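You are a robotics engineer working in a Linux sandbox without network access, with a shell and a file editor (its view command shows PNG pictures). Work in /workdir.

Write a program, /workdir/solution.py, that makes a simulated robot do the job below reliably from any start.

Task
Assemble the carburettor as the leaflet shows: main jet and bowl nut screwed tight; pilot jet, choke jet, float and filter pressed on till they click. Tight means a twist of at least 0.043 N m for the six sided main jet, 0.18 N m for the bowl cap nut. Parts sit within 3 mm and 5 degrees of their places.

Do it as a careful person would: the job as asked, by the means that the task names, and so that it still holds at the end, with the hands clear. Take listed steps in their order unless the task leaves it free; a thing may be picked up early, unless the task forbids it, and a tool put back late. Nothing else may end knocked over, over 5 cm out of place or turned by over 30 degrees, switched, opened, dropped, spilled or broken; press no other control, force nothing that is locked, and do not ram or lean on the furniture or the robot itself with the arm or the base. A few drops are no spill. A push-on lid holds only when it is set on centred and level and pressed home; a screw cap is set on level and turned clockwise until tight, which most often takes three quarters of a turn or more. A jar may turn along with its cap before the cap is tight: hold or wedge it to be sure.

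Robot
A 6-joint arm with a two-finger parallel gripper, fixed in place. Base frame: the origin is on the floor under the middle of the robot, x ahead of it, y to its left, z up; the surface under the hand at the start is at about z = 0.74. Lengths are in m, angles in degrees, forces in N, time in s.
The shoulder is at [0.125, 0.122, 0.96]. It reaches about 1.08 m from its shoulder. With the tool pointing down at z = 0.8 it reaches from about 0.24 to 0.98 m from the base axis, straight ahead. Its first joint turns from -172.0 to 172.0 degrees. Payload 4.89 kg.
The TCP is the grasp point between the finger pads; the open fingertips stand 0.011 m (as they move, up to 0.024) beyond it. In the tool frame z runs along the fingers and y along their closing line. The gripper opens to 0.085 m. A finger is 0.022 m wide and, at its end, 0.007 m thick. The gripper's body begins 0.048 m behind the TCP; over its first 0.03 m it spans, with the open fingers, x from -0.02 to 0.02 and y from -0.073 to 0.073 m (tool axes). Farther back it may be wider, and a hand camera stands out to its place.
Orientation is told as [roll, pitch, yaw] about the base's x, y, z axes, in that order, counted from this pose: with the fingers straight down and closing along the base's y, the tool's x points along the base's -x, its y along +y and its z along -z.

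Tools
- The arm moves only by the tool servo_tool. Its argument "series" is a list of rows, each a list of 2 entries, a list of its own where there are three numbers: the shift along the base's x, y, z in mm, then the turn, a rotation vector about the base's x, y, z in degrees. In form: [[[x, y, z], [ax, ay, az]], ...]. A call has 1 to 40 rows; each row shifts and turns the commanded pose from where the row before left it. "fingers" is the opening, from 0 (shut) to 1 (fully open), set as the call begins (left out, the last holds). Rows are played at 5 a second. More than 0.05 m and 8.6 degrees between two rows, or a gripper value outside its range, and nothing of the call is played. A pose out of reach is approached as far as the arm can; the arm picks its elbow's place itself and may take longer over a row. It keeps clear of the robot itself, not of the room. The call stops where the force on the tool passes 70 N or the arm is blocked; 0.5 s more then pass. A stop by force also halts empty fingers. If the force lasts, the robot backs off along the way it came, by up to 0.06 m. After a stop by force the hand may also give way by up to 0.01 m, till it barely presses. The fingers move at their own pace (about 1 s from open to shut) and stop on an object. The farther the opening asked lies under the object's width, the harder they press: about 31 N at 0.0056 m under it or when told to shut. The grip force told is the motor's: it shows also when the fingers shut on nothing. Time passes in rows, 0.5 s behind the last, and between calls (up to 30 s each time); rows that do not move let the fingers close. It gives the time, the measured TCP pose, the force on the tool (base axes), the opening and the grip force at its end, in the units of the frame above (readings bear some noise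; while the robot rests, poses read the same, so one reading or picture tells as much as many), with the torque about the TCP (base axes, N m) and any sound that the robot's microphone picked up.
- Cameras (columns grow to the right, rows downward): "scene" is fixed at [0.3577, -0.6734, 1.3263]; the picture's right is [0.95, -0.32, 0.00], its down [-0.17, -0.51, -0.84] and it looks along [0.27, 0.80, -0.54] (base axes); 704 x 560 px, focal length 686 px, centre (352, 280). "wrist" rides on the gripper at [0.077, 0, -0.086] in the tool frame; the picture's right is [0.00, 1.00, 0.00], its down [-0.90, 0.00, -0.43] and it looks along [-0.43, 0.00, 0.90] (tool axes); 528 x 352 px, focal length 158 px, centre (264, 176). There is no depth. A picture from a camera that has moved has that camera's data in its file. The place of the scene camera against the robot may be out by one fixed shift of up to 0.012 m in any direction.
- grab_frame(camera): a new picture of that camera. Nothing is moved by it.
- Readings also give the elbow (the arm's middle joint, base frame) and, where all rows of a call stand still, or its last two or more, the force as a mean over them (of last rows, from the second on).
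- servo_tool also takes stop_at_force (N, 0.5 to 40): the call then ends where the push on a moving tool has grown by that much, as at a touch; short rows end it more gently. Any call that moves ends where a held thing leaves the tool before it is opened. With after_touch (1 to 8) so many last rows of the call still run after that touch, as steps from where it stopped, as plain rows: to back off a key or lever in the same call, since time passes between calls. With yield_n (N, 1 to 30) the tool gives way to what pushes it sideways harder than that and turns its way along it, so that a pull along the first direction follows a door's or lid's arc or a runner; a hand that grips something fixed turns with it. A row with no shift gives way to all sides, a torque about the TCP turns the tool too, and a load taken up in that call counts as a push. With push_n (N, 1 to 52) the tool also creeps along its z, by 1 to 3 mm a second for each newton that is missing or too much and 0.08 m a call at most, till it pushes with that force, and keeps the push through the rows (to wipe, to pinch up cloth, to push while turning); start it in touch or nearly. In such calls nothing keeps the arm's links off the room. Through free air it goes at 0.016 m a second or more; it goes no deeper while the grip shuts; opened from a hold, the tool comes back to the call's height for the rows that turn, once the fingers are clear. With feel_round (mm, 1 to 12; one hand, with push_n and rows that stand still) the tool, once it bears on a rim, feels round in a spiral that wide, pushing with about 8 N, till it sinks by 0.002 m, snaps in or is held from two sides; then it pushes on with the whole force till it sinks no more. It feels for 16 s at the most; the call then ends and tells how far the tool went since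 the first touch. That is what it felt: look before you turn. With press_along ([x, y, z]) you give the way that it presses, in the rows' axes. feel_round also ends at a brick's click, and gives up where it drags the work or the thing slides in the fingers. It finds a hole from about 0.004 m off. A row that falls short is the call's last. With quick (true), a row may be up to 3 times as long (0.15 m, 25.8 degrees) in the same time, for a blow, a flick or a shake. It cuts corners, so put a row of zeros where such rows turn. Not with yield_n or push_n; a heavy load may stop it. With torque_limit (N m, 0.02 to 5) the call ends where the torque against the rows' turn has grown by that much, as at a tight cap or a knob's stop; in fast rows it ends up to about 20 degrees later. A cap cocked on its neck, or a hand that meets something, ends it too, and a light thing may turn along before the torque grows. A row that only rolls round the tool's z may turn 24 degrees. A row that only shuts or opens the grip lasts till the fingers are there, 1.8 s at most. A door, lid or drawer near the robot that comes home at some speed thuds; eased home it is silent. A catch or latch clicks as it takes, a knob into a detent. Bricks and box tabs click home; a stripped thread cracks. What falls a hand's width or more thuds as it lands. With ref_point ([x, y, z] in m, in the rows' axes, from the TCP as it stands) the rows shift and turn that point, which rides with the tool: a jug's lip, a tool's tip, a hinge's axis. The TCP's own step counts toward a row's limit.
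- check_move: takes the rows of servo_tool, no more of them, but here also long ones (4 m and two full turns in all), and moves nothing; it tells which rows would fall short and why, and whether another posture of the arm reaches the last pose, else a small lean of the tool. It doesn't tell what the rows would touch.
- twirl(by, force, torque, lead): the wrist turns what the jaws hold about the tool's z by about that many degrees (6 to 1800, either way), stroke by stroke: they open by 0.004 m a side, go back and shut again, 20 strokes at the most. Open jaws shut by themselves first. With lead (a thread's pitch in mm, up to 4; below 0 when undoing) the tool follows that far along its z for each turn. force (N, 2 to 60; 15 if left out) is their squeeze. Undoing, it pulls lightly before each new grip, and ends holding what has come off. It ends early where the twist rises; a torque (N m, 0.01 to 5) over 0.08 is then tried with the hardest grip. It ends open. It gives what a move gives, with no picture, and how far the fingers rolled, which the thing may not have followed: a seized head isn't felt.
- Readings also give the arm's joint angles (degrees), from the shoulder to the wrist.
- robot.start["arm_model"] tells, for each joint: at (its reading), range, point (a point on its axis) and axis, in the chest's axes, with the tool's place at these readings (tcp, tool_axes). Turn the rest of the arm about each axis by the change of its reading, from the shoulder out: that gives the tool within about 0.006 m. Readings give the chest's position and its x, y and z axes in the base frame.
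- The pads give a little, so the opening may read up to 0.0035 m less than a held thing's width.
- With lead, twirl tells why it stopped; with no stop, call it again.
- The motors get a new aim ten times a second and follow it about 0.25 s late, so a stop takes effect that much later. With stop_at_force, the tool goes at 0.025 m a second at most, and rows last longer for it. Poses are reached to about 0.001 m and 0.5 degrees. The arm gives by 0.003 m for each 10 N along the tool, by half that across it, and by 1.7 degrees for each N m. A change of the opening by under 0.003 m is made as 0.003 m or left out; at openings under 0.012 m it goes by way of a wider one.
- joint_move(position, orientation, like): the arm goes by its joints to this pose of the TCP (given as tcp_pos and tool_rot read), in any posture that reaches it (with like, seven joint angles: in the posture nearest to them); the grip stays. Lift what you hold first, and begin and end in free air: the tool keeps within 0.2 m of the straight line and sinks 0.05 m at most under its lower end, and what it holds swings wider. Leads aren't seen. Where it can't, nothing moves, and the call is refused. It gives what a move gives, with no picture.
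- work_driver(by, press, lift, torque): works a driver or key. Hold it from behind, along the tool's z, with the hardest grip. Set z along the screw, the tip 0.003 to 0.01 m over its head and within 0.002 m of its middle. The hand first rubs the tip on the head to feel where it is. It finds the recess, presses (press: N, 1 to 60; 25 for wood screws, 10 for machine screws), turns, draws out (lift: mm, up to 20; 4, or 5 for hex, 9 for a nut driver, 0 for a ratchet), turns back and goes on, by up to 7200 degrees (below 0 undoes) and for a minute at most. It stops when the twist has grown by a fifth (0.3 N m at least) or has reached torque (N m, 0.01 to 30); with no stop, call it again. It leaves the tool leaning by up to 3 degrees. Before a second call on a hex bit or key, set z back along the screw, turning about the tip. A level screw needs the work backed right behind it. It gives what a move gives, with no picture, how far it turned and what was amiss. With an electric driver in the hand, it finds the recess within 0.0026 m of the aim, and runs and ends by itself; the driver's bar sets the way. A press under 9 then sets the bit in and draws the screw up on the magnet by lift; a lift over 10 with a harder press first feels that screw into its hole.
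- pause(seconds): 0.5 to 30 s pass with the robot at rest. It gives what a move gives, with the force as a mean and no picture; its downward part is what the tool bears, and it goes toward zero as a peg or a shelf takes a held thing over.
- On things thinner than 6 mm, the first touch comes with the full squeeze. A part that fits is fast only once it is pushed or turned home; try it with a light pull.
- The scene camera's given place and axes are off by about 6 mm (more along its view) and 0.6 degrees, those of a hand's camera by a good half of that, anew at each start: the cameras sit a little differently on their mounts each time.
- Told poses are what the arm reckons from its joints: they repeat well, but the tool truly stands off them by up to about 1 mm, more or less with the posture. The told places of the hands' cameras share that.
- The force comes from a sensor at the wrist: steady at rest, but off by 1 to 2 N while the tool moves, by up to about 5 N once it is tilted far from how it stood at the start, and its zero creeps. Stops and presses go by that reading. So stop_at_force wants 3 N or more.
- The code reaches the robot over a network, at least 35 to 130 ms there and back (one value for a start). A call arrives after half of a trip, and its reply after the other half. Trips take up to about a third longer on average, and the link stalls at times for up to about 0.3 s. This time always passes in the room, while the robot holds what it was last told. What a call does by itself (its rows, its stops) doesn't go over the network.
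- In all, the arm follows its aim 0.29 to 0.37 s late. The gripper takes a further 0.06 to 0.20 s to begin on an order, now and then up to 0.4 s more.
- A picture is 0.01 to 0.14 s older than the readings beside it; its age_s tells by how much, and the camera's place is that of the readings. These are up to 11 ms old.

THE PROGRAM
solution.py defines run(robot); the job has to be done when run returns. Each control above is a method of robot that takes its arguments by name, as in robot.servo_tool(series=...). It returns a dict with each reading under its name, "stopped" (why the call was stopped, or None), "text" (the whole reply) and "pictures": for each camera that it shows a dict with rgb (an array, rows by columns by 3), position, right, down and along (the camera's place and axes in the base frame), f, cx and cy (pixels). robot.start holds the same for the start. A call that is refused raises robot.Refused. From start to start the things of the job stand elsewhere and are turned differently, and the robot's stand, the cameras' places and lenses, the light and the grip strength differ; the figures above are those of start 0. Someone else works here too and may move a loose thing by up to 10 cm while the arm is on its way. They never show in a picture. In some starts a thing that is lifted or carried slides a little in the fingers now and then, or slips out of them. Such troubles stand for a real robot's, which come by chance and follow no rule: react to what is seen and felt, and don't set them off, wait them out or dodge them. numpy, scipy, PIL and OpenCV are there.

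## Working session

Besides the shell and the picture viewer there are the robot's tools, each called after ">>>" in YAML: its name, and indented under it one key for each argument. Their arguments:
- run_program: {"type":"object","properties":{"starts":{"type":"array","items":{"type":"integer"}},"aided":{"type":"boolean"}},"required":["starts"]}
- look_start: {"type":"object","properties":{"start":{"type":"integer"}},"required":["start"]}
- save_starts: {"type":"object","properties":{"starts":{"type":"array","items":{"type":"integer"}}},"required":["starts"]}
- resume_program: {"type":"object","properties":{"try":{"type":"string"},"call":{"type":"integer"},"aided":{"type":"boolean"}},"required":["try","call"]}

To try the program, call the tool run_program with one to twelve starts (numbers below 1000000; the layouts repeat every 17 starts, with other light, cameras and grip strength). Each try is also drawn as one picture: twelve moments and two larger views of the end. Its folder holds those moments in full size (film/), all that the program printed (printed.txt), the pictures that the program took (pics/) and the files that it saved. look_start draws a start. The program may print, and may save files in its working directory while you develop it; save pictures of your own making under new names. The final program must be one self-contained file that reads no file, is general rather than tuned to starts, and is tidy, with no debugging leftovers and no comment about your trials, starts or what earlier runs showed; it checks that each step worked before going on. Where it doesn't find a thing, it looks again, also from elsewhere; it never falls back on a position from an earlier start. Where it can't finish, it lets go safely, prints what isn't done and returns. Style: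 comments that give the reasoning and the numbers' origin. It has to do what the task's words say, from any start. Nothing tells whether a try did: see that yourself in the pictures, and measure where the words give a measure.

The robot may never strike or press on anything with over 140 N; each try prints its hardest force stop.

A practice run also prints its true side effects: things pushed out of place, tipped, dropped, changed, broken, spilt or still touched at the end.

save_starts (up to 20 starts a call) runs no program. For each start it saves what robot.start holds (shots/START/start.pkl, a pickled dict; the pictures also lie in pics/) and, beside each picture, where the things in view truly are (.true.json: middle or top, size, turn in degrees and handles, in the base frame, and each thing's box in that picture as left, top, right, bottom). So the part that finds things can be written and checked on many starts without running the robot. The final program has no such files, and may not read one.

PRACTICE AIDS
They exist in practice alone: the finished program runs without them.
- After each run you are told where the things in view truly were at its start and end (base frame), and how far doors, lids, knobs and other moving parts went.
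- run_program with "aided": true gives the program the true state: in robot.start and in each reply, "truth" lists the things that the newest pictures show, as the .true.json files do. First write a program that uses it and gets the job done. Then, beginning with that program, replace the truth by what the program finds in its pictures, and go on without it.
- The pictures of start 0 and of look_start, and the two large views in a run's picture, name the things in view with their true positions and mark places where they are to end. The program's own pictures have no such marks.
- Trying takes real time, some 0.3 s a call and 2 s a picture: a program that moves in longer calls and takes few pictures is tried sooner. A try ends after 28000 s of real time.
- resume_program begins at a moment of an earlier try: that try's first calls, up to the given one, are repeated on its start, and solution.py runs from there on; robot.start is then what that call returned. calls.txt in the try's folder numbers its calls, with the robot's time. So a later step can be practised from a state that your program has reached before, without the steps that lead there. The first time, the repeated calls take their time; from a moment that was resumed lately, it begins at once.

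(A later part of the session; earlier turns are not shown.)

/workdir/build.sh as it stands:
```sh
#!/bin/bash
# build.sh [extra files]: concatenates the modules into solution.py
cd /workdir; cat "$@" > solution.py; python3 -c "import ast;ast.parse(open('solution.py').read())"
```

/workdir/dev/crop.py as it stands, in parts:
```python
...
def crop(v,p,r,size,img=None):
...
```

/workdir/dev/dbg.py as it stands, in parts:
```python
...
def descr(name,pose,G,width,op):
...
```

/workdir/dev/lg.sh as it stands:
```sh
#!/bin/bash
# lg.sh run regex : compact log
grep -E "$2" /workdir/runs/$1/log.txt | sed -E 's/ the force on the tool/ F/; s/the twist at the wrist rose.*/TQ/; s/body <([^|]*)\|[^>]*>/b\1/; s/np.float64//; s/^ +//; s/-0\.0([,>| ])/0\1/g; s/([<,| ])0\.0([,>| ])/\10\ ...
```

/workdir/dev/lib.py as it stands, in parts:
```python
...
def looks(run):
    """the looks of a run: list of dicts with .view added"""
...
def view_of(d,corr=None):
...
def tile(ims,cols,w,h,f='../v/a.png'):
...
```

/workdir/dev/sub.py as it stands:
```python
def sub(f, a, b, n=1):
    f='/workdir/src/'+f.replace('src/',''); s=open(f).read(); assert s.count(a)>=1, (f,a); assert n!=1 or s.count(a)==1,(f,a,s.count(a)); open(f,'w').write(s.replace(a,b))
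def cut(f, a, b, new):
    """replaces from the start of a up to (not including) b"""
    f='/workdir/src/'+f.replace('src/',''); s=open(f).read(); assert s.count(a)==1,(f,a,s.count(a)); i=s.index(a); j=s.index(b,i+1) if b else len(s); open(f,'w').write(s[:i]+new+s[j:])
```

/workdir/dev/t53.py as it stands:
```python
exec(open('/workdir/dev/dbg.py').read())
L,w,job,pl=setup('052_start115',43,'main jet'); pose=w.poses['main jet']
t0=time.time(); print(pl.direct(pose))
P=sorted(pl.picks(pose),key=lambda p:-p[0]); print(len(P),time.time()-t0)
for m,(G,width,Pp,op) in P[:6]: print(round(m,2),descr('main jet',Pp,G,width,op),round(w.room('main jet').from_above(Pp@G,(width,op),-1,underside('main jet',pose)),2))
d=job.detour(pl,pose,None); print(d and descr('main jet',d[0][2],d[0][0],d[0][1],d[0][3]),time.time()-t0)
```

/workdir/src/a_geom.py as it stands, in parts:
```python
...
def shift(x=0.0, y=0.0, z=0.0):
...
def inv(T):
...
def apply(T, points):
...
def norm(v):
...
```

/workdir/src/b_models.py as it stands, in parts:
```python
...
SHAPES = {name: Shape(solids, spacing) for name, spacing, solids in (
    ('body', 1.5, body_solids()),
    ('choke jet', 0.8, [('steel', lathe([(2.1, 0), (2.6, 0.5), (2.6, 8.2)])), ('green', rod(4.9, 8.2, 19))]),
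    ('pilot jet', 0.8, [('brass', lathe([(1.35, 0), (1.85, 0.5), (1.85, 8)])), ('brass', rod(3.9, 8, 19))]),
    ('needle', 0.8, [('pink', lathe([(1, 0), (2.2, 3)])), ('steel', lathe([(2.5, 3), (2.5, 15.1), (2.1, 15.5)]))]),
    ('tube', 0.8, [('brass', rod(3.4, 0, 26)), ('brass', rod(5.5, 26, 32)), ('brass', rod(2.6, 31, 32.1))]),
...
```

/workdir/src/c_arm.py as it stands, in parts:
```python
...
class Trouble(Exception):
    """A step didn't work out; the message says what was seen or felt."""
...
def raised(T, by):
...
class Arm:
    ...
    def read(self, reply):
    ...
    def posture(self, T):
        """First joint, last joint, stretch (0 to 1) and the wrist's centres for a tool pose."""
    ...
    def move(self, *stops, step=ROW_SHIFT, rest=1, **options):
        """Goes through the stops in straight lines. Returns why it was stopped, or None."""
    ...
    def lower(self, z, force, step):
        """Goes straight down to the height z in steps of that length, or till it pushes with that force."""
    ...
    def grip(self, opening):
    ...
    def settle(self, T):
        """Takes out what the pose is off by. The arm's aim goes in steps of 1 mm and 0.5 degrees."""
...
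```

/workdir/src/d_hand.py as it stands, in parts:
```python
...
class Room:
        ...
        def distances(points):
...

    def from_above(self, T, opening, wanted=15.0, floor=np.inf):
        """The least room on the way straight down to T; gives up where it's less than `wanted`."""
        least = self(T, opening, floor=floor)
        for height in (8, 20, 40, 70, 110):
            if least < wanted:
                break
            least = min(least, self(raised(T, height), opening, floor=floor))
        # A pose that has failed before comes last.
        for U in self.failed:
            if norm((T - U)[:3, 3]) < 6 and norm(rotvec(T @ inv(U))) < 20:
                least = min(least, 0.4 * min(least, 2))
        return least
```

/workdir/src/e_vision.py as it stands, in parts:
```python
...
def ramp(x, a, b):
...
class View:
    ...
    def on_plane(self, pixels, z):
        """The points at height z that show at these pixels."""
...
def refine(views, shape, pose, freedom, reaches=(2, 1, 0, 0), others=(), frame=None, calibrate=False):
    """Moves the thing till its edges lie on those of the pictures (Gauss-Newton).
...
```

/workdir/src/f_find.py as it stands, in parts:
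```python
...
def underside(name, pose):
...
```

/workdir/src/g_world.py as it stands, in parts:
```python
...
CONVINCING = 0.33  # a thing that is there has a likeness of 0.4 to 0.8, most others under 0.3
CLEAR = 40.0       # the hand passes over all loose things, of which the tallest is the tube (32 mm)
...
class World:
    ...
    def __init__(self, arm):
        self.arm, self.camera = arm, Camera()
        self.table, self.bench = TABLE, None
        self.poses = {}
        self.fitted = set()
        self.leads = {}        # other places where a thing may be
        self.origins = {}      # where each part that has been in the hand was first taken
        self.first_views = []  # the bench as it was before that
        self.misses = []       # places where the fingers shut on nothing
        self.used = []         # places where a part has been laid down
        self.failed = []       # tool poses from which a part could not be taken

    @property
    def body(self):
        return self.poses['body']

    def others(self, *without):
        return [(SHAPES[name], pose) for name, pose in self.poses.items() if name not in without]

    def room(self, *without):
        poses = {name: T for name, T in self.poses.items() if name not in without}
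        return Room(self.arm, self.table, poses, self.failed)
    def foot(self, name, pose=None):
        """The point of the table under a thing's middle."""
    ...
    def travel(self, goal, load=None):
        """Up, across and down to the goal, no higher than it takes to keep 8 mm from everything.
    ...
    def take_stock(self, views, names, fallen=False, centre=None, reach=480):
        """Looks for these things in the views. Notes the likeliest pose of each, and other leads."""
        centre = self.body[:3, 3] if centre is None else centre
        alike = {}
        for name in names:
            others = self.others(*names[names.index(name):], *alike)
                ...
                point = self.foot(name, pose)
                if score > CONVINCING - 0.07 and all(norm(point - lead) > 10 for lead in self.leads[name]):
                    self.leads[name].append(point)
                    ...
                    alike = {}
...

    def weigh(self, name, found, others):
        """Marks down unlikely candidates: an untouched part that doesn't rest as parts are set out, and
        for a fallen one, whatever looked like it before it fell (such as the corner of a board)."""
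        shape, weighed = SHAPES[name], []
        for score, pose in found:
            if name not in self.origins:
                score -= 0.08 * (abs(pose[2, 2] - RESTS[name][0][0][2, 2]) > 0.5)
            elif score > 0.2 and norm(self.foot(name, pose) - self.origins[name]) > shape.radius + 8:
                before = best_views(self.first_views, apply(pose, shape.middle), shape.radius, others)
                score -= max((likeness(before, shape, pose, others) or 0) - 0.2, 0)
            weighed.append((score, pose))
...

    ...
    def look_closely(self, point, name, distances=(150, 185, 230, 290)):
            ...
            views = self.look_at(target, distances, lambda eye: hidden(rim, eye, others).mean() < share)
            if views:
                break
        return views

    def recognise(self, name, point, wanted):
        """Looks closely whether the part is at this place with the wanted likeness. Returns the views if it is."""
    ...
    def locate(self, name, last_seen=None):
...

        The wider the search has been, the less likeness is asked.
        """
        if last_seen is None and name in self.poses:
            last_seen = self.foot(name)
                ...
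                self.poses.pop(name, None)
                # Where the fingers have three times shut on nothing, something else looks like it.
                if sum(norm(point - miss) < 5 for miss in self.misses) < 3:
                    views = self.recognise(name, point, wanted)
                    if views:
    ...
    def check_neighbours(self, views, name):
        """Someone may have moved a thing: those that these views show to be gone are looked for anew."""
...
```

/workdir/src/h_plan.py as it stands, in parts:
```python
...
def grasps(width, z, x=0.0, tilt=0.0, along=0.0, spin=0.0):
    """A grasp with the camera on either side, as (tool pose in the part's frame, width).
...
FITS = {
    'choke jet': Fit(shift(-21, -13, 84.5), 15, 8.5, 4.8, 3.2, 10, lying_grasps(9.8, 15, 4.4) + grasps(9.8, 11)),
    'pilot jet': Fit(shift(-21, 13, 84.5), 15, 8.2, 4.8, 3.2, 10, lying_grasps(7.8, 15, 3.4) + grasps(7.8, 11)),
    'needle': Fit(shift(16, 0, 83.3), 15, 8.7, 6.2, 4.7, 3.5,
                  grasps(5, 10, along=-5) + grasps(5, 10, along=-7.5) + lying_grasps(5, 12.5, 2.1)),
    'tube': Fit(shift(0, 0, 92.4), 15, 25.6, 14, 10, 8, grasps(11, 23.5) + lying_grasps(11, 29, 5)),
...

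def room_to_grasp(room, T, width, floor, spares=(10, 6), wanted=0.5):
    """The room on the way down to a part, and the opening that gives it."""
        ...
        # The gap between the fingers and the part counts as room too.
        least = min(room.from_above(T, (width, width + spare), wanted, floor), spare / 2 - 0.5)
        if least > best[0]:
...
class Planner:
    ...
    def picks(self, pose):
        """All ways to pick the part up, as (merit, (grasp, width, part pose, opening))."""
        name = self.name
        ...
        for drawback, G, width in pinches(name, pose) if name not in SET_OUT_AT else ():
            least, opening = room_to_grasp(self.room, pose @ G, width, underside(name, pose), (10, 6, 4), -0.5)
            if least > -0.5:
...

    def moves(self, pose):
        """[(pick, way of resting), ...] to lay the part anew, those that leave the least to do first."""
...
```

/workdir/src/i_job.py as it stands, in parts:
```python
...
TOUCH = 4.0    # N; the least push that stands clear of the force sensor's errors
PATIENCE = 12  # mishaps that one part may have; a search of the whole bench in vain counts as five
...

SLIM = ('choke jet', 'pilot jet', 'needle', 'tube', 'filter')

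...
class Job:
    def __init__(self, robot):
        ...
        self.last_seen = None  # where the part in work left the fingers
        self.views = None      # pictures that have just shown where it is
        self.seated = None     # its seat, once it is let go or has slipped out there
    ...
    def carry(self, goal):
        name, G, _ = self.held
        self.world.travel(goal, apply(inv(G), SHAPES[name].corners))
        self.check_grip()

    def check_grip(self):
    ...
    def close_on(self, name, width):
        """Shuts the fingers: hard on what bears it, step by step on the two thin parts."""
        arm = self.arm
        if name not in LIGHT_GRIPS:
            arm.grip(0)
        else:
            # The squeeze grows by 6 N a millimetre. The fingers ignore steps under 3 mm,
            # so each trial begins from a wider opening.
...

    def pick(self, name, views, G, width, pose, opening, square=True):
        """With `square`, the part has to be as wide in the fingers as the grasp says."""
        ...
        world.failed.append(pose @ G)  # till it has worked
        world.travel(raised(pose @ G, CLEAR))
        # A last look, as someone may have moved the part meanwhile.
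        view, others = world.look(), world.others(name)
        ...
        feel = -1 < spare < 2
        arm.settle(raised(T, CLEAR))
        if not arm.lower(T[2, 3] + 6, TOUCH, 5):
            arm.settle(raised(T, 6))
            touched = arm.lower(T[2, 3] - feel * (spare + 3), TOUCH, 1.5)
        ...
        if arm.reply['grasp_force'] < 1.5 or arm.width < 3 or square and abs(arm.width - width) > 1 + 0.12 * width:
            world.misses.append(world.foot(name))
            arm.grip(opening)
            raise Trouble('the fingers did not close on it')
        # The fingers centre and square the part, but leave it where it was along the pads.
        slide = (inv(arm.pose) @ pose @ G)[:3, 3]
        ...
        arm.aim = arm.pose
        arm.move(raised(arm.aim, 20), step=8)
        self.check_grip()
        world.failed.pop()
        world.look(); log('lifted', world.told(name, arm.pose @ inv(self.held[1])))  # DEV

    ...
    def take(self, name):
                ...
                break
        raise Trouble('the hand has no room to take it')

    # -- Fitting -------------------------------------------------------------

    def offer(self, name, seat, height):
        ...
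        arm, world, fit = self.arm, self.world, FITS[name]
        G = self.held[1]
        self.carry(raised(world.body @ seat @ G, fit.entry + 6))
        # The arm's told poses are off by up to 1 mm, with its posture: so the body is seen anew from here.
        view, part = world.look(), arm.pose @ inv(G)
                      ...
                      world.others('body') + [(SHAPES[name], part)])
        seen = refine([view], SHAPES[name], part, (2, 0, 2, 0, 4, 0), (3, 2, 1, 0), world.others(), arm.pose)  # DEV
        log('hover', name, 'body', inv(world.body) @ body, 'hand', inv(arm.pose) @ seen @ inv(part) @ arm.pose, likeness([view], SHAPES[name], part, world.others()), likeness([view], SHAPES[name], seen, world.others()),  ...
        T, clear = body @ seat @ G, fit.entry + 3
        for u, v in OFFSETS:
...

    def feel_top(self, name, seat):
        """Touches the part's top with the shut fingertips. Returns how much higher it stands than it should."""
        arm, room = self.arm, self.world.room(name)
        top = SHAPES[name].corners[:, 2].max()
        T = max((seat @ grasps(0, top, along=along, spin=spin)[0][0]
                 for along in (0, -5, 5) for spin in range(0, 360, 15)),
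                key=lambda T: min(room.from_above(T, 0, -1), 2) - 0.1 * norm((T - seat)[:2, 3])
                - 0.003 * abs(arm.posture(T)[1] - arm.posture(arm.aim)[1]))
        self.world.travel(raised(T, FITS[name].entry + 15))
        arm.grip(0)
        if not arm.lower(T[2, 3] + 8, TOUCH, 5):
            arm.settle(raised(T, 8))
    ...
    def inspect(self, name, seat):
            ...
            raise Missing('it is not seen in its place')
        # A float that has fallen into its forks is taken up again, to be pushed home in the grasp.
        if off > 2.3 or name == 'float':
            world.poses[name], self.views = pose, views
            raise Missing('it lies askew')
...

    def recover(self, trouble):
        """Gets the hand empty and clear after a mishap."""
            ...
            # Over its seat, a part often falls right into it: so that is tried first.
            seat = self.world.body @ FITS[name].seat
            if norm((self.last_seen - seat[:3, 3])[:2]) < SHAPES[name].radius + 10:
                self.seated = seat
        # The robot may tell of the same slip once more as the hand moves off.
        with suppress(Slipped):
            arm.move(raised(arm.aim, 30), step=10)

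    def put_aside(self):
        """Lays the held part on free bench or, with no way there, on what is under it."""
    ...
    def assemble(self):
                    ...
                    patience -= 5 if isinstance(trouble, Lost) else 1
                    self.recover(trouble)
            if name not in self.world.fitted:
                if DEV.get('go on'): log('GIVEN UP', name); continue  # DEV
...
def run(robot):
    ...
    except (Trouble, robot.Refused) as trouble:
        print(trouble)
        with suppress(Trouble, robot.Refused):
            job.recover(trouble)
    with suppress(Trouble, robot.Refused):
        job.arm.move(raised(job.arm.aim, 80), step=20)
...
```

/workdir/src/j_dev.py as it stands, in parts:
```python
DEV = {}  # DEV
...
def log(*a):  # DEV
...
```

```bash
cd /workdir && python3 - <<'E'
exec(open('dev/sub.py').read())
# slanted approach
cut('src/d_hand.py','    def from_above(self','        # A pose that has failed',"""    def from_above(self, T, opening, wanted=15.0, floor=np.inf, aside=(0, 0)):
        \"\"\"The least room on the way down to T; gives up where it's less than `wanted`.

        The way is straight, or begins `aside` and slants in between the heights of 40 and 6 mm.
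        \"\"\"
        least = self(T, opening, floor=floor)
        for height in (8, 20, 40, 70, 110):
            if least < wanted:
                break
            least = min(least, self(shift(*ramp(height, 6, 40) * np.array(aside), height) @ T, opening, floor=floor))
""")
sub('src/h_plan.py','def room_to_grasp(room, T, width, floor, spares=(10, 6), wanted=0.5):','def room_to_grasp(room, T, width, floor, spares=(10, 6), wanted=0.5, aside=(0, 0)):')
sub('src/h_plan.py','(width, width + spare), wanted, floor), spare','(width, width + spare), wanted, floor, aside), spare')
sub('src/h_plan.py','''as (merit, (grasp, width, part pose, opening))."""''','''as (merit, (grasp, width, part pose, opening[, way in])).\"\"\"''')
cut('src/h_plan.py',"            least, opening = room_to_grasp(self.room, pose @ G, width, underside(name, pose), (10, 6, 4), -0.5)",'    def moves(',"""            # Under the body's overhang, the fingers come in from outside, in the plane of their pads.
            out, side = (pose - self.body)[:3, 3], np.cross((pose @ G)[:3, 1], (0, 0, 1))[:2]
            for reach in (0, 30) if norm(out[:2]) < 90 and out[2] < 40 else (0,):
                aside = reach * np.sign(side @ out[:2]) * side
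                least, opening = room_to_grasp(self.room, pose @ G, width, underside(name, pose), (10, 6, 4), -0.5, aside)
                if least > -0.5:
                    yield min(least, 2.6) - drawback - 0.01 * reach, (G, width, pose, opening, aside)

""")
sub('src/i_job.py','def pick(self, name, views, G, width, pose, opening, square=True):','def pick(self, name, views, G, width, pose, opening, aside=(0, 0), square=True):')
sub('src/i_job.py','        world.travel(raised(pose @ G, CLEAR))\n','        world.travel(shift(*aside, CLEAR) @ pose @ G)\n')
sub('src/i_job.py',"""        arm.settle(raised(T, CLEAR))
        if not arm.lower(T[2, 3] + 6, TOUCH, 5):
""","""        self.way_out = shift(*aside, CLEAR) @ T
        arm.settle(self.way_out)
        if not arm.move(raised(T, 6), step=5, stop_at_force=TOUCH):
""")
sub('src/i_job.py',"""        arm.move(raised(arm.aim, 20), step=8)
        self.check_grip()
        world.failed.pop()
""","""        arm.move(raised(arm.aim, 6), self.way_out, step=8)
        self.way_out = None
        self.check_grip()
        world.failed.pop()
""")
sub('src/i_job.py',"""        self.views = None      # pictures""","""        self.way_out = None    # where the hand came from, while it is down at a part
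        self.views = None      # pictures""")
sub('src/i_job.py',"""            arm.move(raised(arm.aim, 30), step=10)

    def put_aside""","""            arm.move(raised(arm.aim, 30) if self.way_out is None else self.way_out, step=10)
        self.way_out = None

    def put_aside""")
# feel as the judge
sub('src/i_job.py',"SLIM = (","""# The opening at which both fingertips come down on a part that has a hole in its middle.
SPANS = {'gasket': 54, 'bowl': 40, 'washer': 17}

SLIM = (""")
cut('src/i_job.py','    def feel_top(','        if not arm.lower(T[2, 3] + 8, TOUCH, 5):','''    def feel_top(self, name, seat):
        """Touches the part's top with the fingertips. Returns how much higher it stands than it should."""
        arm, room = self.arm, self.world.room(name)
        top, span = SHAPES[name].corners[:, 2].max(), SPANS.get(name, 0)
        T = max((seat @ grasps(span, top, along=along, spin=spin)[0][0]
                 for along in (0, -5, 5) for spin in range(90, 450, 180 if name == 'gasket' else 15)),
                key=lambda T: min(room.from_above(T, span, -1), 2) - 0.1 * norm((T - seat)[:2, 3])
                - 0.003 * abs(arm.posture(T)[1] - arm.posture(arm.aim)[1]))
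        self.world.travel(raised(T, min(FITS[name].entry, 25) + 15))
        arm.grip(span)
''')
sub('src/i_job.py',"""        # A float that has fallen into its forks is taken up again, to be pushed home in the grasp.
        if off > 2.3 or name == 'float':
""","""        # The pictures tell a height only to about 2.5 mm: in doubt, the fingertips decide.
        if 2 < off < 6 and name in SPANS:
            off = 2 * self.feel_top(name, seat)
            self.arm.move(raised(self.arm.aim, 25), step=10)
        # A float that has fallen into its forks is taken up again, to be pushed home in the grasp.
        if off > 2.5 or name == 'float':
""")
sub('src/i_job.py',"    def recover(self, trouble):","    def recover(self, name, trouble):")
sub('src/i_job.py',"""            name, G, _ = self.held
            self.last_seen, self.held = self.world.foot(name, arm.pose @ inv(G)), None
""","""            G = self.held[1]
            self.last_seen, self.held = self.world.foot(name, arm.pose @ inv(G)), None
""")
sub('src/i_job.py',"""            seat = self.world.body @ FITS[name].seat
            if norm((self.last_seen - seat[:3, 3])[:2]) < SHAPES[name].radius + 10:
                self.seated = seat
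""","""            if norm((self.last_seen - seat[:3, 3])[:2]) < SHAPES[name].radius + 10:
                self.seated = seat
""")
sub('src/i_job.py',"""        arm = self.arm
        arm.aim = arm.pose
        if isinstance(trouble, Missing):
            self.seated, self.last_seen = None, self.world.body[:3, 3]
""","""        arm, seat = self.arm, self.world.body @ FITS[name].seat
        arm.aim = arm.pose
        if isinstance(trouble, Missing):
            self.seated, self.last_seen = None, self.world.body[:3, 3]
        # One that has been in the hand and shows nowhere may sit in its seat after all.
        if isinstance(trouble, Lost) and name in self.world.origins:
            self.seated = seat
""")
sub('src/i_job.py',"                    self.recover(trouble)\n","""                    with suppress(Trouble):
                        self.recover(name, trouble)
""")
sub('src/i_job.py',"""        print(trouble)
        with suppress(Trouble, robot.Refused):
            job.recover(trouble)
""","""        print(trouble)
""")
E
sed -n '/def recover/,/^def run/p' src/i_job.py; cd dev; python3 - <<'E'
s=open('t53.py').read().replace("for m,(G,width,Pp,op) in P[:6]: print(round(m,2),descr('main jet',Pp,G,width,op),round(w.room('main jet').from_above(Pp@G,(width,op),-1,underside('main jet',pose)),2))","for m,(G,width,Pp,op,*a) in P[:6]: print(round(m,2),descr('main jet',Pp,G,width,op),a)")
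open('t53.py','w').write(s)
E
python3 t53.py
```

```text
    def recover(self, name, trouble):
        """Gets the hand empty and clear after a mishap."""
        arm, seat = self.arm, self.world.body @ FITS[name].seat
        arm.aim = arm.pose
        if isinstance(trouble, Missing):
            self.seated, self.last_seen = None, self.world.body[:3, 3]
        # One that has been in the hand and shows nowhere may sit in its seat after all.
        if isinstance(trouble, Lost) and name in self.world.origins:
            self.seated = seat
        if self.held and not isinstance(trouble, Slipped):
            with suppress(Slipped):
                self.put_aside()
        if self.held:
            G = self.held[1]
            self.last_seen, self.held = self.world.foot(name, arm.pose @ inv(G)), None
            self.world.look(); log('SLIP', name, inv(self.world.body) @ arm.pose @ inv(G), self.world.told(name, arm.pose @ inv(G)))  # DEV
            # Over its seat, a part often falls right into it: so that is tried first.
            if norm((self.last_seen - seat[:3, 3])[:2]) < SHAPES[name].radius + 10:
                self.seated = seat
        # The robot may tell of the same slip once more as the hand moves off.
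        with suppress(Slipped):
            arm.move(raised(arm.aim, 30) if self.way_out is None else self.way_out, step=10)
        self.way_out = None

    def put_aside(self):
        """Lays the held part on free bench or, with no way there, on what is under it."""
        arm, (name, G, width) = self.arm, self.held
        arm.move(raised(arm.aim, 20), step=8)
        for place in islice(self.places(name, G, width, arm.pose[:3, 3], RESTS[name]), 0, 20, 5):
            try:
                return self.lay_down(place)
            except Slipped:
                raise
            except Trouble:
                arm.move(raised(arm.aim, 20), step=8)
        arm.lower(self.world.table, TOUCH, 5)
        self.last_seen = self.world.foot(name, arm.pose @ inv(G))
        self.let_go(8)

    def assemble(self):
        """Fits the parts in their order. Later ones cover earlier ones, so it ends at one that won't go in."""
        self.world.survey()
        log('survey', {n: self.world.foot(n)[:2].round().tolist() for n in self.world.poses})  # DEV
        for name in PARTS:
            self.views = self.last_seen = self.seated = None
            self.clicks, patience = self.arm.clicks, PATIENCE
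            while name not in self.world.fitted and patience > 0:
                try:
                    self.install(name)
                except (Trouble, self.arm.robot.Refused) as trouble:
                    print(f'{name}: {trouble}')
                    log('TROUBLE', name, trouble)  # DEV
                    patience -= 5 if isinstance(trouble, Lost) else 1
                    with suppress(Trouble):
                        self.recover(name, trouble)
            if name not in self.world.fitted:
                if DEV.get('go on'): log('GIVEN UP', name); continue  # DEV
                return


def run(robot):
None
28 47.012282371520996
1.65 tilt 25 closing-vs-axis 90 w10.3 op20 part x -2.2..12.0 z-tip -6.8..4.7 [array([-21.3 ,  21.13])]
1.02 tilt 25 closing-vs-axis 90 w10.3 op16 part x -0.3..13.9 z-tip -7.6..3.8 [array([-21.3 ,  21.13])]
0.98 tilt 25 closing-vs-axis 60 w12.9 op23 part x 1.2..15.5 z-tip -8.9..3.1 [array([-29.01,   7.65])]
0.98 tilt 25 closing-vs-axis 60 w12.9 op23 part x -15.5..-1.2 z-tip -8.9..3.1 [array([-29.01,   7.65])]
0.75 tilt 45 closing-vs-axis 60 w12.9 op23 part x -15.2..-1.7 z-tip -10.1..3.4 [array([-29.01,   7.65])]
0.72 tilt 45 closing-vs-axis 60 w12.9 op23 part x 2.0..15.5 z-tip -10.4..3.1 [array([-29.01,   7.65])]
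tilt 25 closing-vs-axis 90 w10.3 op20 part x -2.2..12.0 z-tip -6.8..4.7 92.91645646095276
```

```bash
cd /workdir && python3 - <<'E'
exec(open('dev/sub.py').read())
sub('src/i_job.py',"raised(T, min(FITS[name].entry, 25) + 15)","raised(T, FITS[name].entry + 15)")
cut('src/i_job.py',"        # The pictures tell a height only","            world.poses[name], self.views = pose, views","""        askew = off > 2
        # The pictures tell a height only to about 2.5 mm: in doubt, the fingertips decide.
        if DEV.get('feel') and not askew and name in SPANS: self.feel_top(name, seat); self.arm.move(raised(self.arm.aim, 25), step=10)  # DEV
        if askew and off < 6 and name in SPANS:
            askew = self.feel_top(name, seat) > 1.3
            self.arm.move(raised(self.arm.aim, 25), step=10)
        # A float that has fallen into its forks is taken up again, to be pushed home in the grasp.
        if askew or name == 'float':
""")
sub('src/i_job.py',"""                    with suppress(Trouble):
                        self.recover(name, trouble)
""","""                    self.recover(name, trouble)
""")
E
echo "DEV['feel'] = True" > dev/feel.py; ./build.sh src/[a-j]_*.py dev/feel.py; grep -h ' feel ' runs/052*/log.txt | awk '{k=$4; v=($5=="jet")?$6:$5; a[k]=a[k]" "v} END{for(k in a) print k, a[k]}'
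```

```text
nut  0.04 -0.19 -0.15 -0.31 0.87 -0.19 0.30 0.18 0.02 0.61
choke  1.35 1.18 1.27 1.53 1.25 1.62 0.86 1.56 1.47 1.69 1.15 1.48
needle  0.07 -0.25 0.06 0.24 0.14 0.68 -0.28 -0.04 -0.04 0.27 0.02 0.40
main  2.27 -0.13 2.48 -0.12 2.34 -0.16 2.51 0.01 2.70 0.40 1.94 -0.56 2.67 -0.03 2.78 0.48 2.89 0.19 2.40 0.00 3.10 0.50
tube  -0.21 -0.10 -0.33 0.22 -0.28 0.62 -0.32 -0.02 0.04 0.15 -0.18 0.51
pilot  1.20 1.44 1.14 1.46 1.40 1.60 0.84 1.24 1.53 1.42 1.28 1.86
```

>>> run_program:
  starts: [115,120,132,124,125,126]
  aided: true

```text
start 115: the program ran to its end; ended at 1202 s after 447 calls; force stops 0; side effects: none; picture: runs/053_start115/film.png
truly, at the start (base frame, m): emulsion tube middle [0.688, -0.072, 0.756], turned -28.0 degrees; bowl gasket middle [0.349, -0.375, 0.755], turned -145.0 degrees; drilled float bowl middle [0.452, -0.264, 0.756], turned 30.0 degrees; fibre washer middle [0.572, -0.238, 0.758], turned -142.0 degrees; pilot jet middle [0.693, -0.302, 0.744], turned 70.0 degrees; choke jet middle [0.652, -0.318, 0.745], turned -122.0 degrees; six sided main jet middle [0.49, -0.357, 0.75], turned 135.0 degrees; twin float middle [0.778, -0.296, 0.749], turned -136.0 degrees; bowl cap nut middle [0.341, -0.531, 0.751], turned -49.0 degrees; fuel filter middle [0.491, -0.464, 0.751], turned 150.0 degrees; ribbed board middle [0.349, -0.375, 0.747], turned -145.0 degrees; ten amp fuse middle [0.221, -0.631, 0.759], turned -135.0 degrees; peg block middle [0.375, -0.601, 0.748], turned -135.0 degrees; thirty amp fuse middle [0.2, -0.653, 0.759], turned -135.0 degrees; fifteen amp fuse middle [0.26, -0.67, 0.759], turned -135.0 degrees; ten amp fuse middle [0.179, -0.674, 0.759], turned -135.0 degrees
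truly, at the end (base frame, m): bowl gasket middle [0.537, -0.382, 0.821], turned -135.0 degrees; drilled float bowl middle [0.537, -0.382, 0.837], turned 45.0 degrees; bowl cap nut middle [0.537, -0.382, 0.866], turned -63.0 degrees; fuel filter middle [0.52, -0.436, 0.84], turned 14.0 degrees; carburettor leaflet middle [0.674, -0.591, 0.873], turned -137.0 degrees; ribbed board middle [0.349, -0.375, 0.747], turned -145.0 degrees; peg block middle [0.375, -0.601, 0.748], turned -135.0 degrees; jet block middle [0.592, -0.191, 0.748], turned -142.0 degrees; fifteen amp fuse middle [0.26, -0.67, 0.759], turned -135.0 degrees; ten amp fuse middle [0.221, -0.631, 0.759], turned -135.0 degrees; twenty amp fuse middle [0.238, -0.691, 0.759], turned -135.0 degrees; thirty amp fuse middle [0.2, -0.653, 0.759], turned -135.0 degrees; slotted block middle [0.209, -0.682, 0.748], turned -135.0 degrees; fifteen amp fuse middle [0.217, -0.712, 0.759], turned -135.0 degrees
main jet: the fingers met something above it
filter: it slipped out of the fingers
The carburettor is assembled.

start 120: the program ran to its end; ended at 1098 s after 450 calls; force stops 0; side effects: none; picture: runs/053_start120/film.png
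truly, at the start (base frame, m): emulsion tube middle [0.833, 0.175, 0.756], turned 50.0 degrees; bowl gasket middle [0.668, -0.132, 0.755], turned -79.0 degrees; drilled float bowl middle [0.767, -0.065, 0.756], turned -55.0 degrees; fibre washer middle [0.653, 0.259, 0.758], turned -73.0 degrees; pilot jet middle [0.824, 0.082, 0.744], turned 16.0 degrees; choke jet middle [0.637, 0.052, 0.745], turned 177.0 degrees; six sided main jet middle [0.831, 0.002, 0.744], turned 63.0 degrees; twin float middle [0.537, 0.122, 0.749], turned 82.0 degrees; bowl cap nut middle [0.564, -0.031, 0.751], turned 45.0 degrees; fuel filter middle [0.555, -0.199, 0.751], turned -131.0 degrees; ribbed board middle [0.668, -0.132, 0.747], turned -79.0 degrees; jet block middle [0.616, 0.295, 0.748], turned -73.0 degrees
truly, at the end (base frame, m): bowl gasket middle [0.7, 0.061, 0.821], turned -90.0 degrees; drilled float bowl middle [0.7, 0.061, 0.837], turned -90.0 degrees; fibre washer middle [0.7, 0.06, 0.854], turned -90.0 degrees; bowl cap nut middle [0.7, 0.06, 0.866], turned 42.0 degrees; fuel filter middle [0.726, 0.01, 0.84], turned -98.0 degrees; ribbed board middle [0.668, -0.132, 0.747], turned -79.0 degrees; peg block middle [0.74, -0.21, 0.748], turned -90.0 degrees; carburettor leaflet middle [0.967, 0.148, 0.873], turned -92.0 degrees; jet block middle [0.616, 0.295, 0.748], turned -73.0 degrees; fifteen amp fuse middle [0.707, -0.34, 0.759], turned -90.0 degrees; ten amp fuse middle [0.653, -0.34, 0.759], turned -90.0 degrees; twenty amp fuse middle [0.707, -0.37, 0.759], turned -90.0 degrees; slotted block middle [0.68, -0.385, 0.748], turned -90.0 degrees
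The carburettor is assembled.

start 132: the program ran to its end; ended at 1074 s after 421 calls; force stops 0; side effects: none; picture: runs/053_start132/film.png
truly, at the start (base frame, m): float needle middle [0.606, -0.443, 0.748], turned 83.0 degrees; emulsion tube middle [0.688, -0.072, 0.756], turned -28.0 degrees; bowl gasket middle [0.349, -0.375, 0.755], turned -145.0 degrees; drilled float bowl middle [0.452, -0.264, 0.756], turned 30.0 degrees; fibre washer middle [0.572, -0.238, 0.758], turned -142.0 degrees; pilot jet middle [0.693, -0.302, 0.744], turned 70.0 degrees; choke jet middle [0.652, -0.318, 0.745], turned -122.0 degrees; six sided main jet middle [0.49, -0.357, 0.75], turned 135.0 degrees; twin float middle [0.778, -0.296, 0.749], turned -136.0 degrees; bowl cap nut middle [0.341, -0.531, 0.751], turned -49.0 degrees; fuel filter middle [0.491, -0.464, 0.751], turned 150.0 degrees; jet block middle [0.592, -0.191, 0.748], turned -142.0 degrees
truly, at the end (base frame, m): bowl gasket middle [0.538, -0.382, 0.821], turned -134.0 degrees; drilled float bowl middle [0.538, -0.382, 0.837], turned 46.0 degrees; bowl cap nut middle [0.537, -0.382, 0.866], turned -61.0 degrees; fuel filter middle [0.52, -0.436, 0.84], turned -170.0 degrees; carburettor leaflet middle [0.674, -0.591, 0.873], turned -137.0 degrees; ribbed board middle [0.349, -0.375, 0.747], turned -145.0 degrees; peg block middle [0.375, -0.601, 0.748], turned -135.0 degrees; jet block middle [0.592, -0.191, 0.748], turned -142.0 degrees; slotted block middle [0.209, -0.682, 0.748], turned -135.0 degrees
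The carburettor is assembled.

start 124: the program ran to its end; ended at 1071 s after 444 calls; force stops 0; side effects: none; picture: runs/053_start124/film.png
truly, at the start (base frame, m): emulsion tube middle [0.729, 0.017, 0.756], turned 70.0 degrees; bowl gasket middle [0.541, -0.14, 0.755], turned -99.0 degrees; drilled float bowl middle [0.73, -0.211, 0.756], turned 101.0 degrees; fibre washer middle [0.608, 0.15, 0.758], turned -84.0 degrees; pilot jet middle [0.496, 0.044, 0.744], turned 86.0 degrees; choke jet middle [0.527, 0.017, 0.745], turned -107.0 degrees; twin float middle [0.753, 0.197, 0.749], turned -84.0 degrees; bowl cap nut middle [0.5, -0.279, 0.751], turned 23.0 degrees; fuel filter middle [0.621, -0.299, 0.751], turned 125.0 degrees; jet block middle [0.578, 0.192, 0.748], turned -84.0 degrees
truly, at the end (base frame, m): bowl gasket middle [0.65, -0.04, 0.821], turned -90.0 degrees; drilled float bowl middle [0.65, -0.04, 0.837], turned 90.0 degrees; fibre washer middle [0.65, -0.04, 0.854], turned -99.0 degrees; bowl cap nut middle [0.65, -0.04, 0.866], turned 15.0 degrees; fuel filter middle [0.676, -0.09, 0.84], turned -104.0 degrees; ribbed board middle [0.541, -0.14, 0.747], turned -99.0 degrees; carburettor leaflet middle [0.919, 0.006, 0.873], turned -87.0 degrees; peg block middle [0.673, -0.342, 0.748], turned -86.0 degrees; jet block middle [0.578, 0.192, 0.748], turned -84.0 degrees
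nut: it slipped out of the fingers
The carburettor is assembled.

start 125: the program ran to its end; ended at 1052 s after 449 calls; force stops 0; side effects: none; picture: runs/053_start125/film.png
truly, at the start (base frame, m): emulsion tube middle [0.603, 0.069, 0.756], turned -5.0 degrees; bowl gasket middle [0.659, -0.329, 0.755], turned -99.0 degrees; drilled float bowl middle [0.598, -0.136, 0.756], turned -129.0 degrees; fibre washer middle [0.746, 0.048, 0.758], turned -93.0 degrees; pilot jet middle [0.844, -0.181, 0.744], turned -98.0 degrees; choke jet middle [0.695, -0.045, 0.745], turned -145.0 degrees; six sided main jet middle [0.68, -0.006, 0.744], turned -102.0 degrees; twin float middle [0.841, 0.01, 0.749], turned -139.0 degrees; bowl cap nut middle [0.6, -0.405, 0.751], turned -43.0 degrees; fuel filter middle [0.82, -0.504, 0.751], turned 171.0 degrees; jet block middle [0.723, 0.094, 0.748], turned -93.0 degrees
truly, at the end (base frame, m): bowl gasket middle [0.75, -0.14, 0.821], turned -90.0 degrees; drilled float bowl middle [0.75, -0.139, 0.837], turned -90.0 degrees; bowl cap nut middle [0.75, -0.14, 0.866], turned -117.0 degrees; fuel filter middle [0.776, -0.19, 0.84], turned -101.0 degrees; ribbed board middle [0.659, -0.329, 0.747], turned -99.0 degrees; carburettor leaflet middle [1.016, -0.159, 0.873], turned -87.0 degrees; peg block middle [0.79, -0.41, 0.748], turned -90.0 degrees; jet block middle [0.723, 0.094, 0.748], turned -93.0 degrees; fifteen amp fuse middle [0.757, -0.54, 0.759], turned -90.0 degrees; ten amp fuse middle [0.703, -0.54, 0.759], turned -90.0 degrees; twenty amp fuse middle [0.757, -0.57, 0.759], turned -90.0 degrees; slotted block middle [0.73, -0.585, 0.748], turned -90.0 degrees
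nut: it slipped out of the fingers
The carburettor is assembled.

start 126: the program ran to its end; ended at 1321 s after 516 calls; force stops 0; side effects: none; picture: runs/053_start126/film.png
truly, at the start (base frame, m): emulsion tube middle [0.612, 0.034, 0.756], turned -22.0 degrees; bowl gasket middle [0.621, -0.232, 0.755], turned -109.0 degrees; drilled float bowl middle [0.764, -0.23, 0.756], turned 2.0 degrees; fibre washer middle [0.764, 0.066, 0.758], turned -64.0 degrees; pilot jet middle [0.82, 0.042, 0.744], turned 71.0 degrees; choke jet middle [0.601, -0.012, 0.745], turned -141.0 degrees; six sided main jet middle [0.841, 0.004, 0.744], turned 115.0 degrees; twin float middle [0.637, -0.136, 0.749], turned 45.0 degrees; bowl cap nut middle [0.59, -0.364, 0.751], turned -26.0 degrees; fuel filter middle [0.832, -0.099, 0.751], turned 141.0 degrees; ribbed board middle [0.621, -0.232, 0.747], turned -109.0 degrees
truly, at the end (base frame, m): bowl gasket middle [0.75, -0.089, 0.821], turned -90.0 degrees; drilled float bowl middle [0.75, -0.089, 0.837], turned 90.0 degrees; bowl cap nut middle [0.75, -0.09, 0.866], turned -26.0 degrees; fuel filter middle [0.776, -0.14, 0.84], turned -69.0 degrees; ribbed board middle [0.621, -0.232, 0.747], turned -109.0 degrees; carburettor leaflet middle [0.983, -0.014, 0.873], turned -91.0 degrees; peg block middle [0.79, -0.36, 0.748], turned -90.0 degrees; jet block middle [0.722, 0.096, 0.748], turned -64.0 degrees; fifteen amp fuse middle [0.757, -0.49, 0.759], turned -90.0 degrees; ten amp fuse middle [0.703, -0.49, 0.759], turned -90.0 degrees; twenty amp fuse middle [0.757, -0.52, 0.759], turned -90.0 degrees; slotted block middle [0.73, -0.535, 0.748], turned -90.0 degrees
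needle: the hand has no room to take it
The carburettor is assembled.
```

```bash
cd /workdir && grep -hE ' feel (gasket|bowl|washer)' runs/053*/log.txt | awk '{a[$4]=a[$4]" "$5} END{for(k in a) print k, a[k]}'; for r in 115 132; do dev/lg.sh 053_start$r 'main jet|at part|detour|felt' 140 | sed -n '/see main/,/hover main/p'; done; dev/lg.sh 053_start126 'needle|at part|detour|nudge|drawn' 150 | sed -n '/see needle/,/done needle/p'
```

```text
washer  -0.39 -0.25 -0.36 0.42 0.10 0.37
gasket  -0.52 -0.52 -0.83 -0.11 -0.32 -0.29
bowl  -0.85 -0.83 -0.93 0.22 -0.29 -0.57
313 p37   see main jet [0.66, 0.64, 0.52, 0.52]
313 p37 plan main jet <-59.0,-16.2,4.5|127.2,-0.1,127.2> None TRUE 1.2,-0.5,5.4 tilt 90
313 p37 detour <396.1,-460.9,744.6|69.3,-69.3,69.3>
349 p38 last look main jet 0.18 TRUE 1.2,-0.5,5.4 tilt 90
351 p38 at part <-22.9,0.5,-23.8|-0.3,0.2,-0.2>  F
351 p38 TROUBLE main jet the fingers met something above it
372 p40   see main jet [0.65, 0.63, 0.53, 0.52]
372 p40 plan main jet <-57.9,-15.3,10.5|126.2,-2.4,126.2> None TRUE 0,-0.2,-0.6 tilt 90
372 p40 detour <402.4,-467.2,744.6|0,-90.0,0>
409 p41 last look main jet 0.48 TRUE 0,-0.2,-0.6 tilt 90
418 p41 at part <1.6,-0.2,3.0|0.4,-0.3,0.2> None
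419 p41 grip main jet 10.50 35.40
434 p42 laid main jet 2.60
445 p44   see main jet [0.68, 0.57, 0.55, 0.54]
445 p44 plan main jet <-33.8,-156.8,4.5|37.6,-84.2,37.6> ((3.2), 0) TRUE -0.5,0.6,-0.6 tilt 90
452 p45 last look main jet 0.59 TRUE -0.5,0.6,-0.6 tilt 90
460 p45 felt -0.19
460 p45 at part <0.4,0.2,0.4|0.2,0,0.2>  F
461 p45 grip main jet 10.50 36.00
470 p47 hover main jet b0.2,-0.1,0 hand <-4.3,0,2.9|0,9.6,0> 0.15 0.34 TRUE 0.6,-0.4,1.2 tilt 1
339 p42   see main jet [0.57, 0.47, 0.46, 0.45]
339 p42 plan main jet <-57.7,-15.0,10.5|125.3,-4.2,125.3> None TRUE 0,0,-0.7 tilt 90
339 p42 detour <402.6,-467.7,744.7|0,-90.0,0>
373 p43 last look main jet 0.47 TRUE 0,0,-0.7 tilt 90
381 p43 at part <1.2,0.2,2.0|0,-0.2,-0.1> None
383 p43 grip main jet 10.30 43.40
398 p44 laid main jet 2.10
409 p46   see main jet [0.59, 0.49, 0.48, 0.47]
409 p46 plan main jet <-37.0,-154.5,4.5|38.6,-83.9,38.6> ((3.2), 0) TRUE 0,0.4,-0.7 tilt 90
420 p47 last look main jet 0.50 TRUE 0,0.4,-0.7 tilt 90
426 p47 felt -0.38
426 p47 at part <0.7,0,0.1|0,-0.2,0.1>  F
427 p47 grip main jet 10.30 43.10
437 p49 hover main jet b0.1,0.3,0.2 hand <-4.5,0,3.3|0,9.5,0> 0.10 0.26 TRUE 0.2,0.2,0 tilt 2
202 p27   see needle [0.29, 0.1, 0.1, 0.09]
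234 p31   see needle [0.37, 0.2, 0.18, 0.12]
248 p33   see needle [0.27, 0.13, 0.08, 0.07]
259 p35   see needle [0.36, 0.17, 0.16, 0.11]
279 p39   see needle [0.36, 0.17, 0.1, 0.1]
291 p41   see needle [0.26, 0.21, 0.12, 0.1]
324 p51   see needle [0.29, 0.12, 0.12, 0.04]
371 p61   see needle [0.43, 0.16, 0.16, 0.11]
377 p63 plan needle <102.6,11.2,0|0,0.0,0.7> None 
377 p63 TROUBLE needle the hand has no room to take it
423 p65   see needle [0.14, 0.1, 0.1, 0.08]
443 p69   see needle [0.21, 0.11, 0.09, 0.08]
462 p72   see needle [0.17, 0.09, 0.06, 0.04]
501 p82   see needle [0.4, 0.1, 0.09, 0.06]
501 p82 plan needle <53.1,-52.0,0|0,0.0,-0.9> ((1.8), 0) TRUE -0.2,0.8,0.5 tilt 0
520 p83 last look needle None 
527 p83 at part <0.2,-0.4,-0.5|0.2,-0.2,0.3> None
528 p83 grip needle 5.20 29.40
536 p85 hover needle b0.2,0.2,0.1 hand <0,0.0,0|0.0,0,0> None None TRUE -0.3,0.9,0 tilt 0
544 p85 offer needle 0.00 0 <0.2,0.1,4.1|-0.8,-1.0,0> 0,0.0,0.3 None
557 p85 feel needle 0.35  F
558 p85 done needle
```

```bash
cd /workdir/dev && cat > t56.py <<'E'
exec(open('/workdir/dev/dbg.py').read())
L=looks('053_start126'); ims=[]
B=L[63]['poses']['body']
for pt,ps in (((102.6,11.2,8),(60,61,8,9,12,13)),((53.3,-51.5,8),(81,82,1,2,5,6))):
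    for p in ps: ims.append(crop(view_of(L[p],L[63]['corr']),apply(B,pt),25,200))
for p in (26,27,30,31,32,33,34,35,38,39,40,41):
    v=view_of(L[p]); c=v.on_plane(v.centre[None],B[2,3]+10)[0]; print(p,apply(inv(B),c).round()[:2],end='; '); ims.append(crop(v,c,25,200))
tile(ims,6,200,200)
E
python3 t56.py; grep survey ../runs/053_start126/log.txt | cut -c1-9
```

```text
26 [ 49. -51.]; 27 [ 55. -52.]; 30 [ 50. -50.]; 31 [ 56. -51.]; 32 [104.  61.]; 33 [101.  57.]; 34 [101.   8.]; 35 [106.  10.]; 38 [102.   8.]; 39 [106.  11.]; 40 [103.  59.]; 41 [99. 56.];   48 p15 
```

View /workdir/v/a.png

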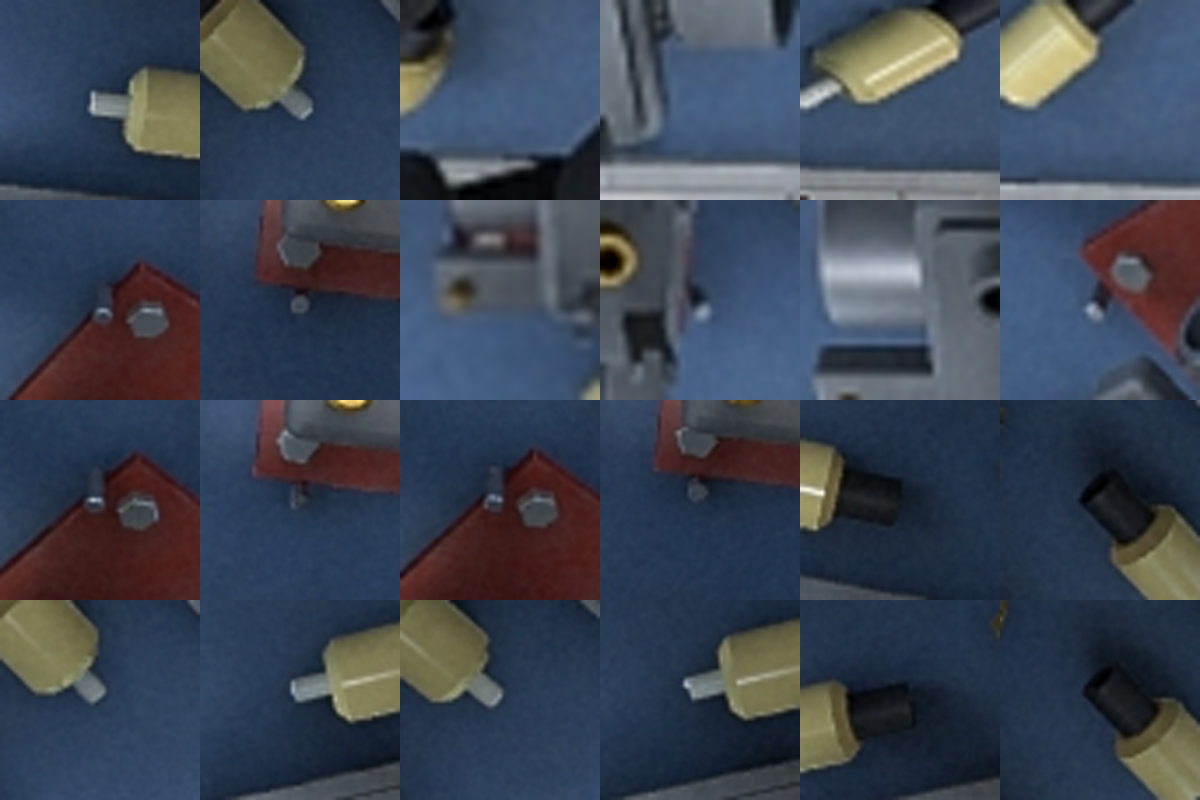

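```bash
cd /workdir && python3 - <<'E'
exec(open('dev/sub.py').read())
cut('src/g_world.py','    def weigh(self','            if name not in self.origins:','''    def weigh(self, name, found, others):
        """Marks down unlikely candidates: one that would stick in the body's foot, an untouched part that
        doesn't rest as parts are set out, and for a fallen one, whatever looked like it before it fell
        (such as the corner of a board)."""
        shape, weighed = SHAPES[name], []
        for score, pose in found:
            if pose[2, 3] < self.table + 40:
                depth = -SHAPES['body'].distances(apply(inv(self.body) @ pose, shape.corners)).min()
                score -= 0.05 * np.clip(depth - 1.2, 0, 3)
''')
sub('src/g_world.py',"""        The wider the search has been, the less likeness is asked.
        \"\"\"
""","""        The wider the search has been, and the more often in vain, the less likeness is asked.
        \"\"\"
""")
sub('src/g_world.py',"views = self.recognise(name, point, wanted)","views = self.recognise(name, point, wanted - self.leniency)")
sub('src/g_world.py',"""                    if views:
                        self.check_neighbours(views, name)
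                        return views
        raise Lost""","""                    if views:
                        self.check_neighbours(views, name)
                        return views
        self.leniency += 0.05
        raise Lost""")
sub('src/g_world.py',"if score > CONVINCING - 0.07 and all(","if score > CONVINCING - 0.07 - self.leniency and all(")
sub('src/g_world.py',"        self.misses = []       # places where the fingers shut on nothing\n","        self.misses = []       # places where the fingers shut on nothing, or found no room\n        self.leniency = 0.0    # how much less likeness will do for the part in work\n")
sub('src/g_world.py',"# Where the fingers have three times shut on nothing, something else looks like it.","# Where it could not be taken three times, something else looks like it.")
sub('src/i_job.py',"""            else:
                break
        raise Trouble('the hand has no room to take it')""","""            else:
                world.misses.append(world.foot(name))
                break
        raise Trouble('the hand has no room to take it')""")
sub('src/i_job.py',"            self.clicks, patience = self.arm.clicks, PATIENCE\n","            self.clicks, self.world.leniency, patience = self.arm.clicks, 0.0, PATIENCE\n")
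cut('src/i_job.py',"        seen = refine([view], SHAPES[name], part","        T, clear = body","        log('hover', name, 'body', inv(world.body) @ body, world.told(name, part))  # DEV\n")
E
grep -n 'misses' src/*.py; ./build.sh src/[a-j]_*.py
```

```text
src/g_world.py:30:        self.misses = []       # places where the fingers shut on nothing, or found no room
src/g_world.py:309:                if sum(norm(point - miss) < 5 for miss in self.misses) < 3:
src/i_job.py:94:            world.misses.append(world.foot(name))
src/i_job.py:189:                world.misses.append(world.foot(name))
```

```bash
cd /workdir && python3 - <<'E'
exec(open('dev/sub.py').read())
cut('src/g_world.py',"        self.misses = []       # places","    @property\n    def body","""        self.used = []         # places where a part has been laid down
        # What has gone wrong with the part in work:
        self.misses = []       # places where the fingers shut on nothing, or found no room
        self.failed = []       # tool poses from which it could not be taken
        self.leniency = 0.0    # how much less likeness will do, after searches in vain

""")
sub('src/i_job.py',"            self.clicks, self.world.leniency, patience = self.arm.clicks, 0.0, PATIENCE\n","            self.world.misses, self.world.failed, self.world.leniency = [], [], 0.0\n            self.clicks, patience = self.arm.clicks, PATIENCE\n")
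E
./build.sh src/[a-j]_*.py
```

```text
(no output)
```

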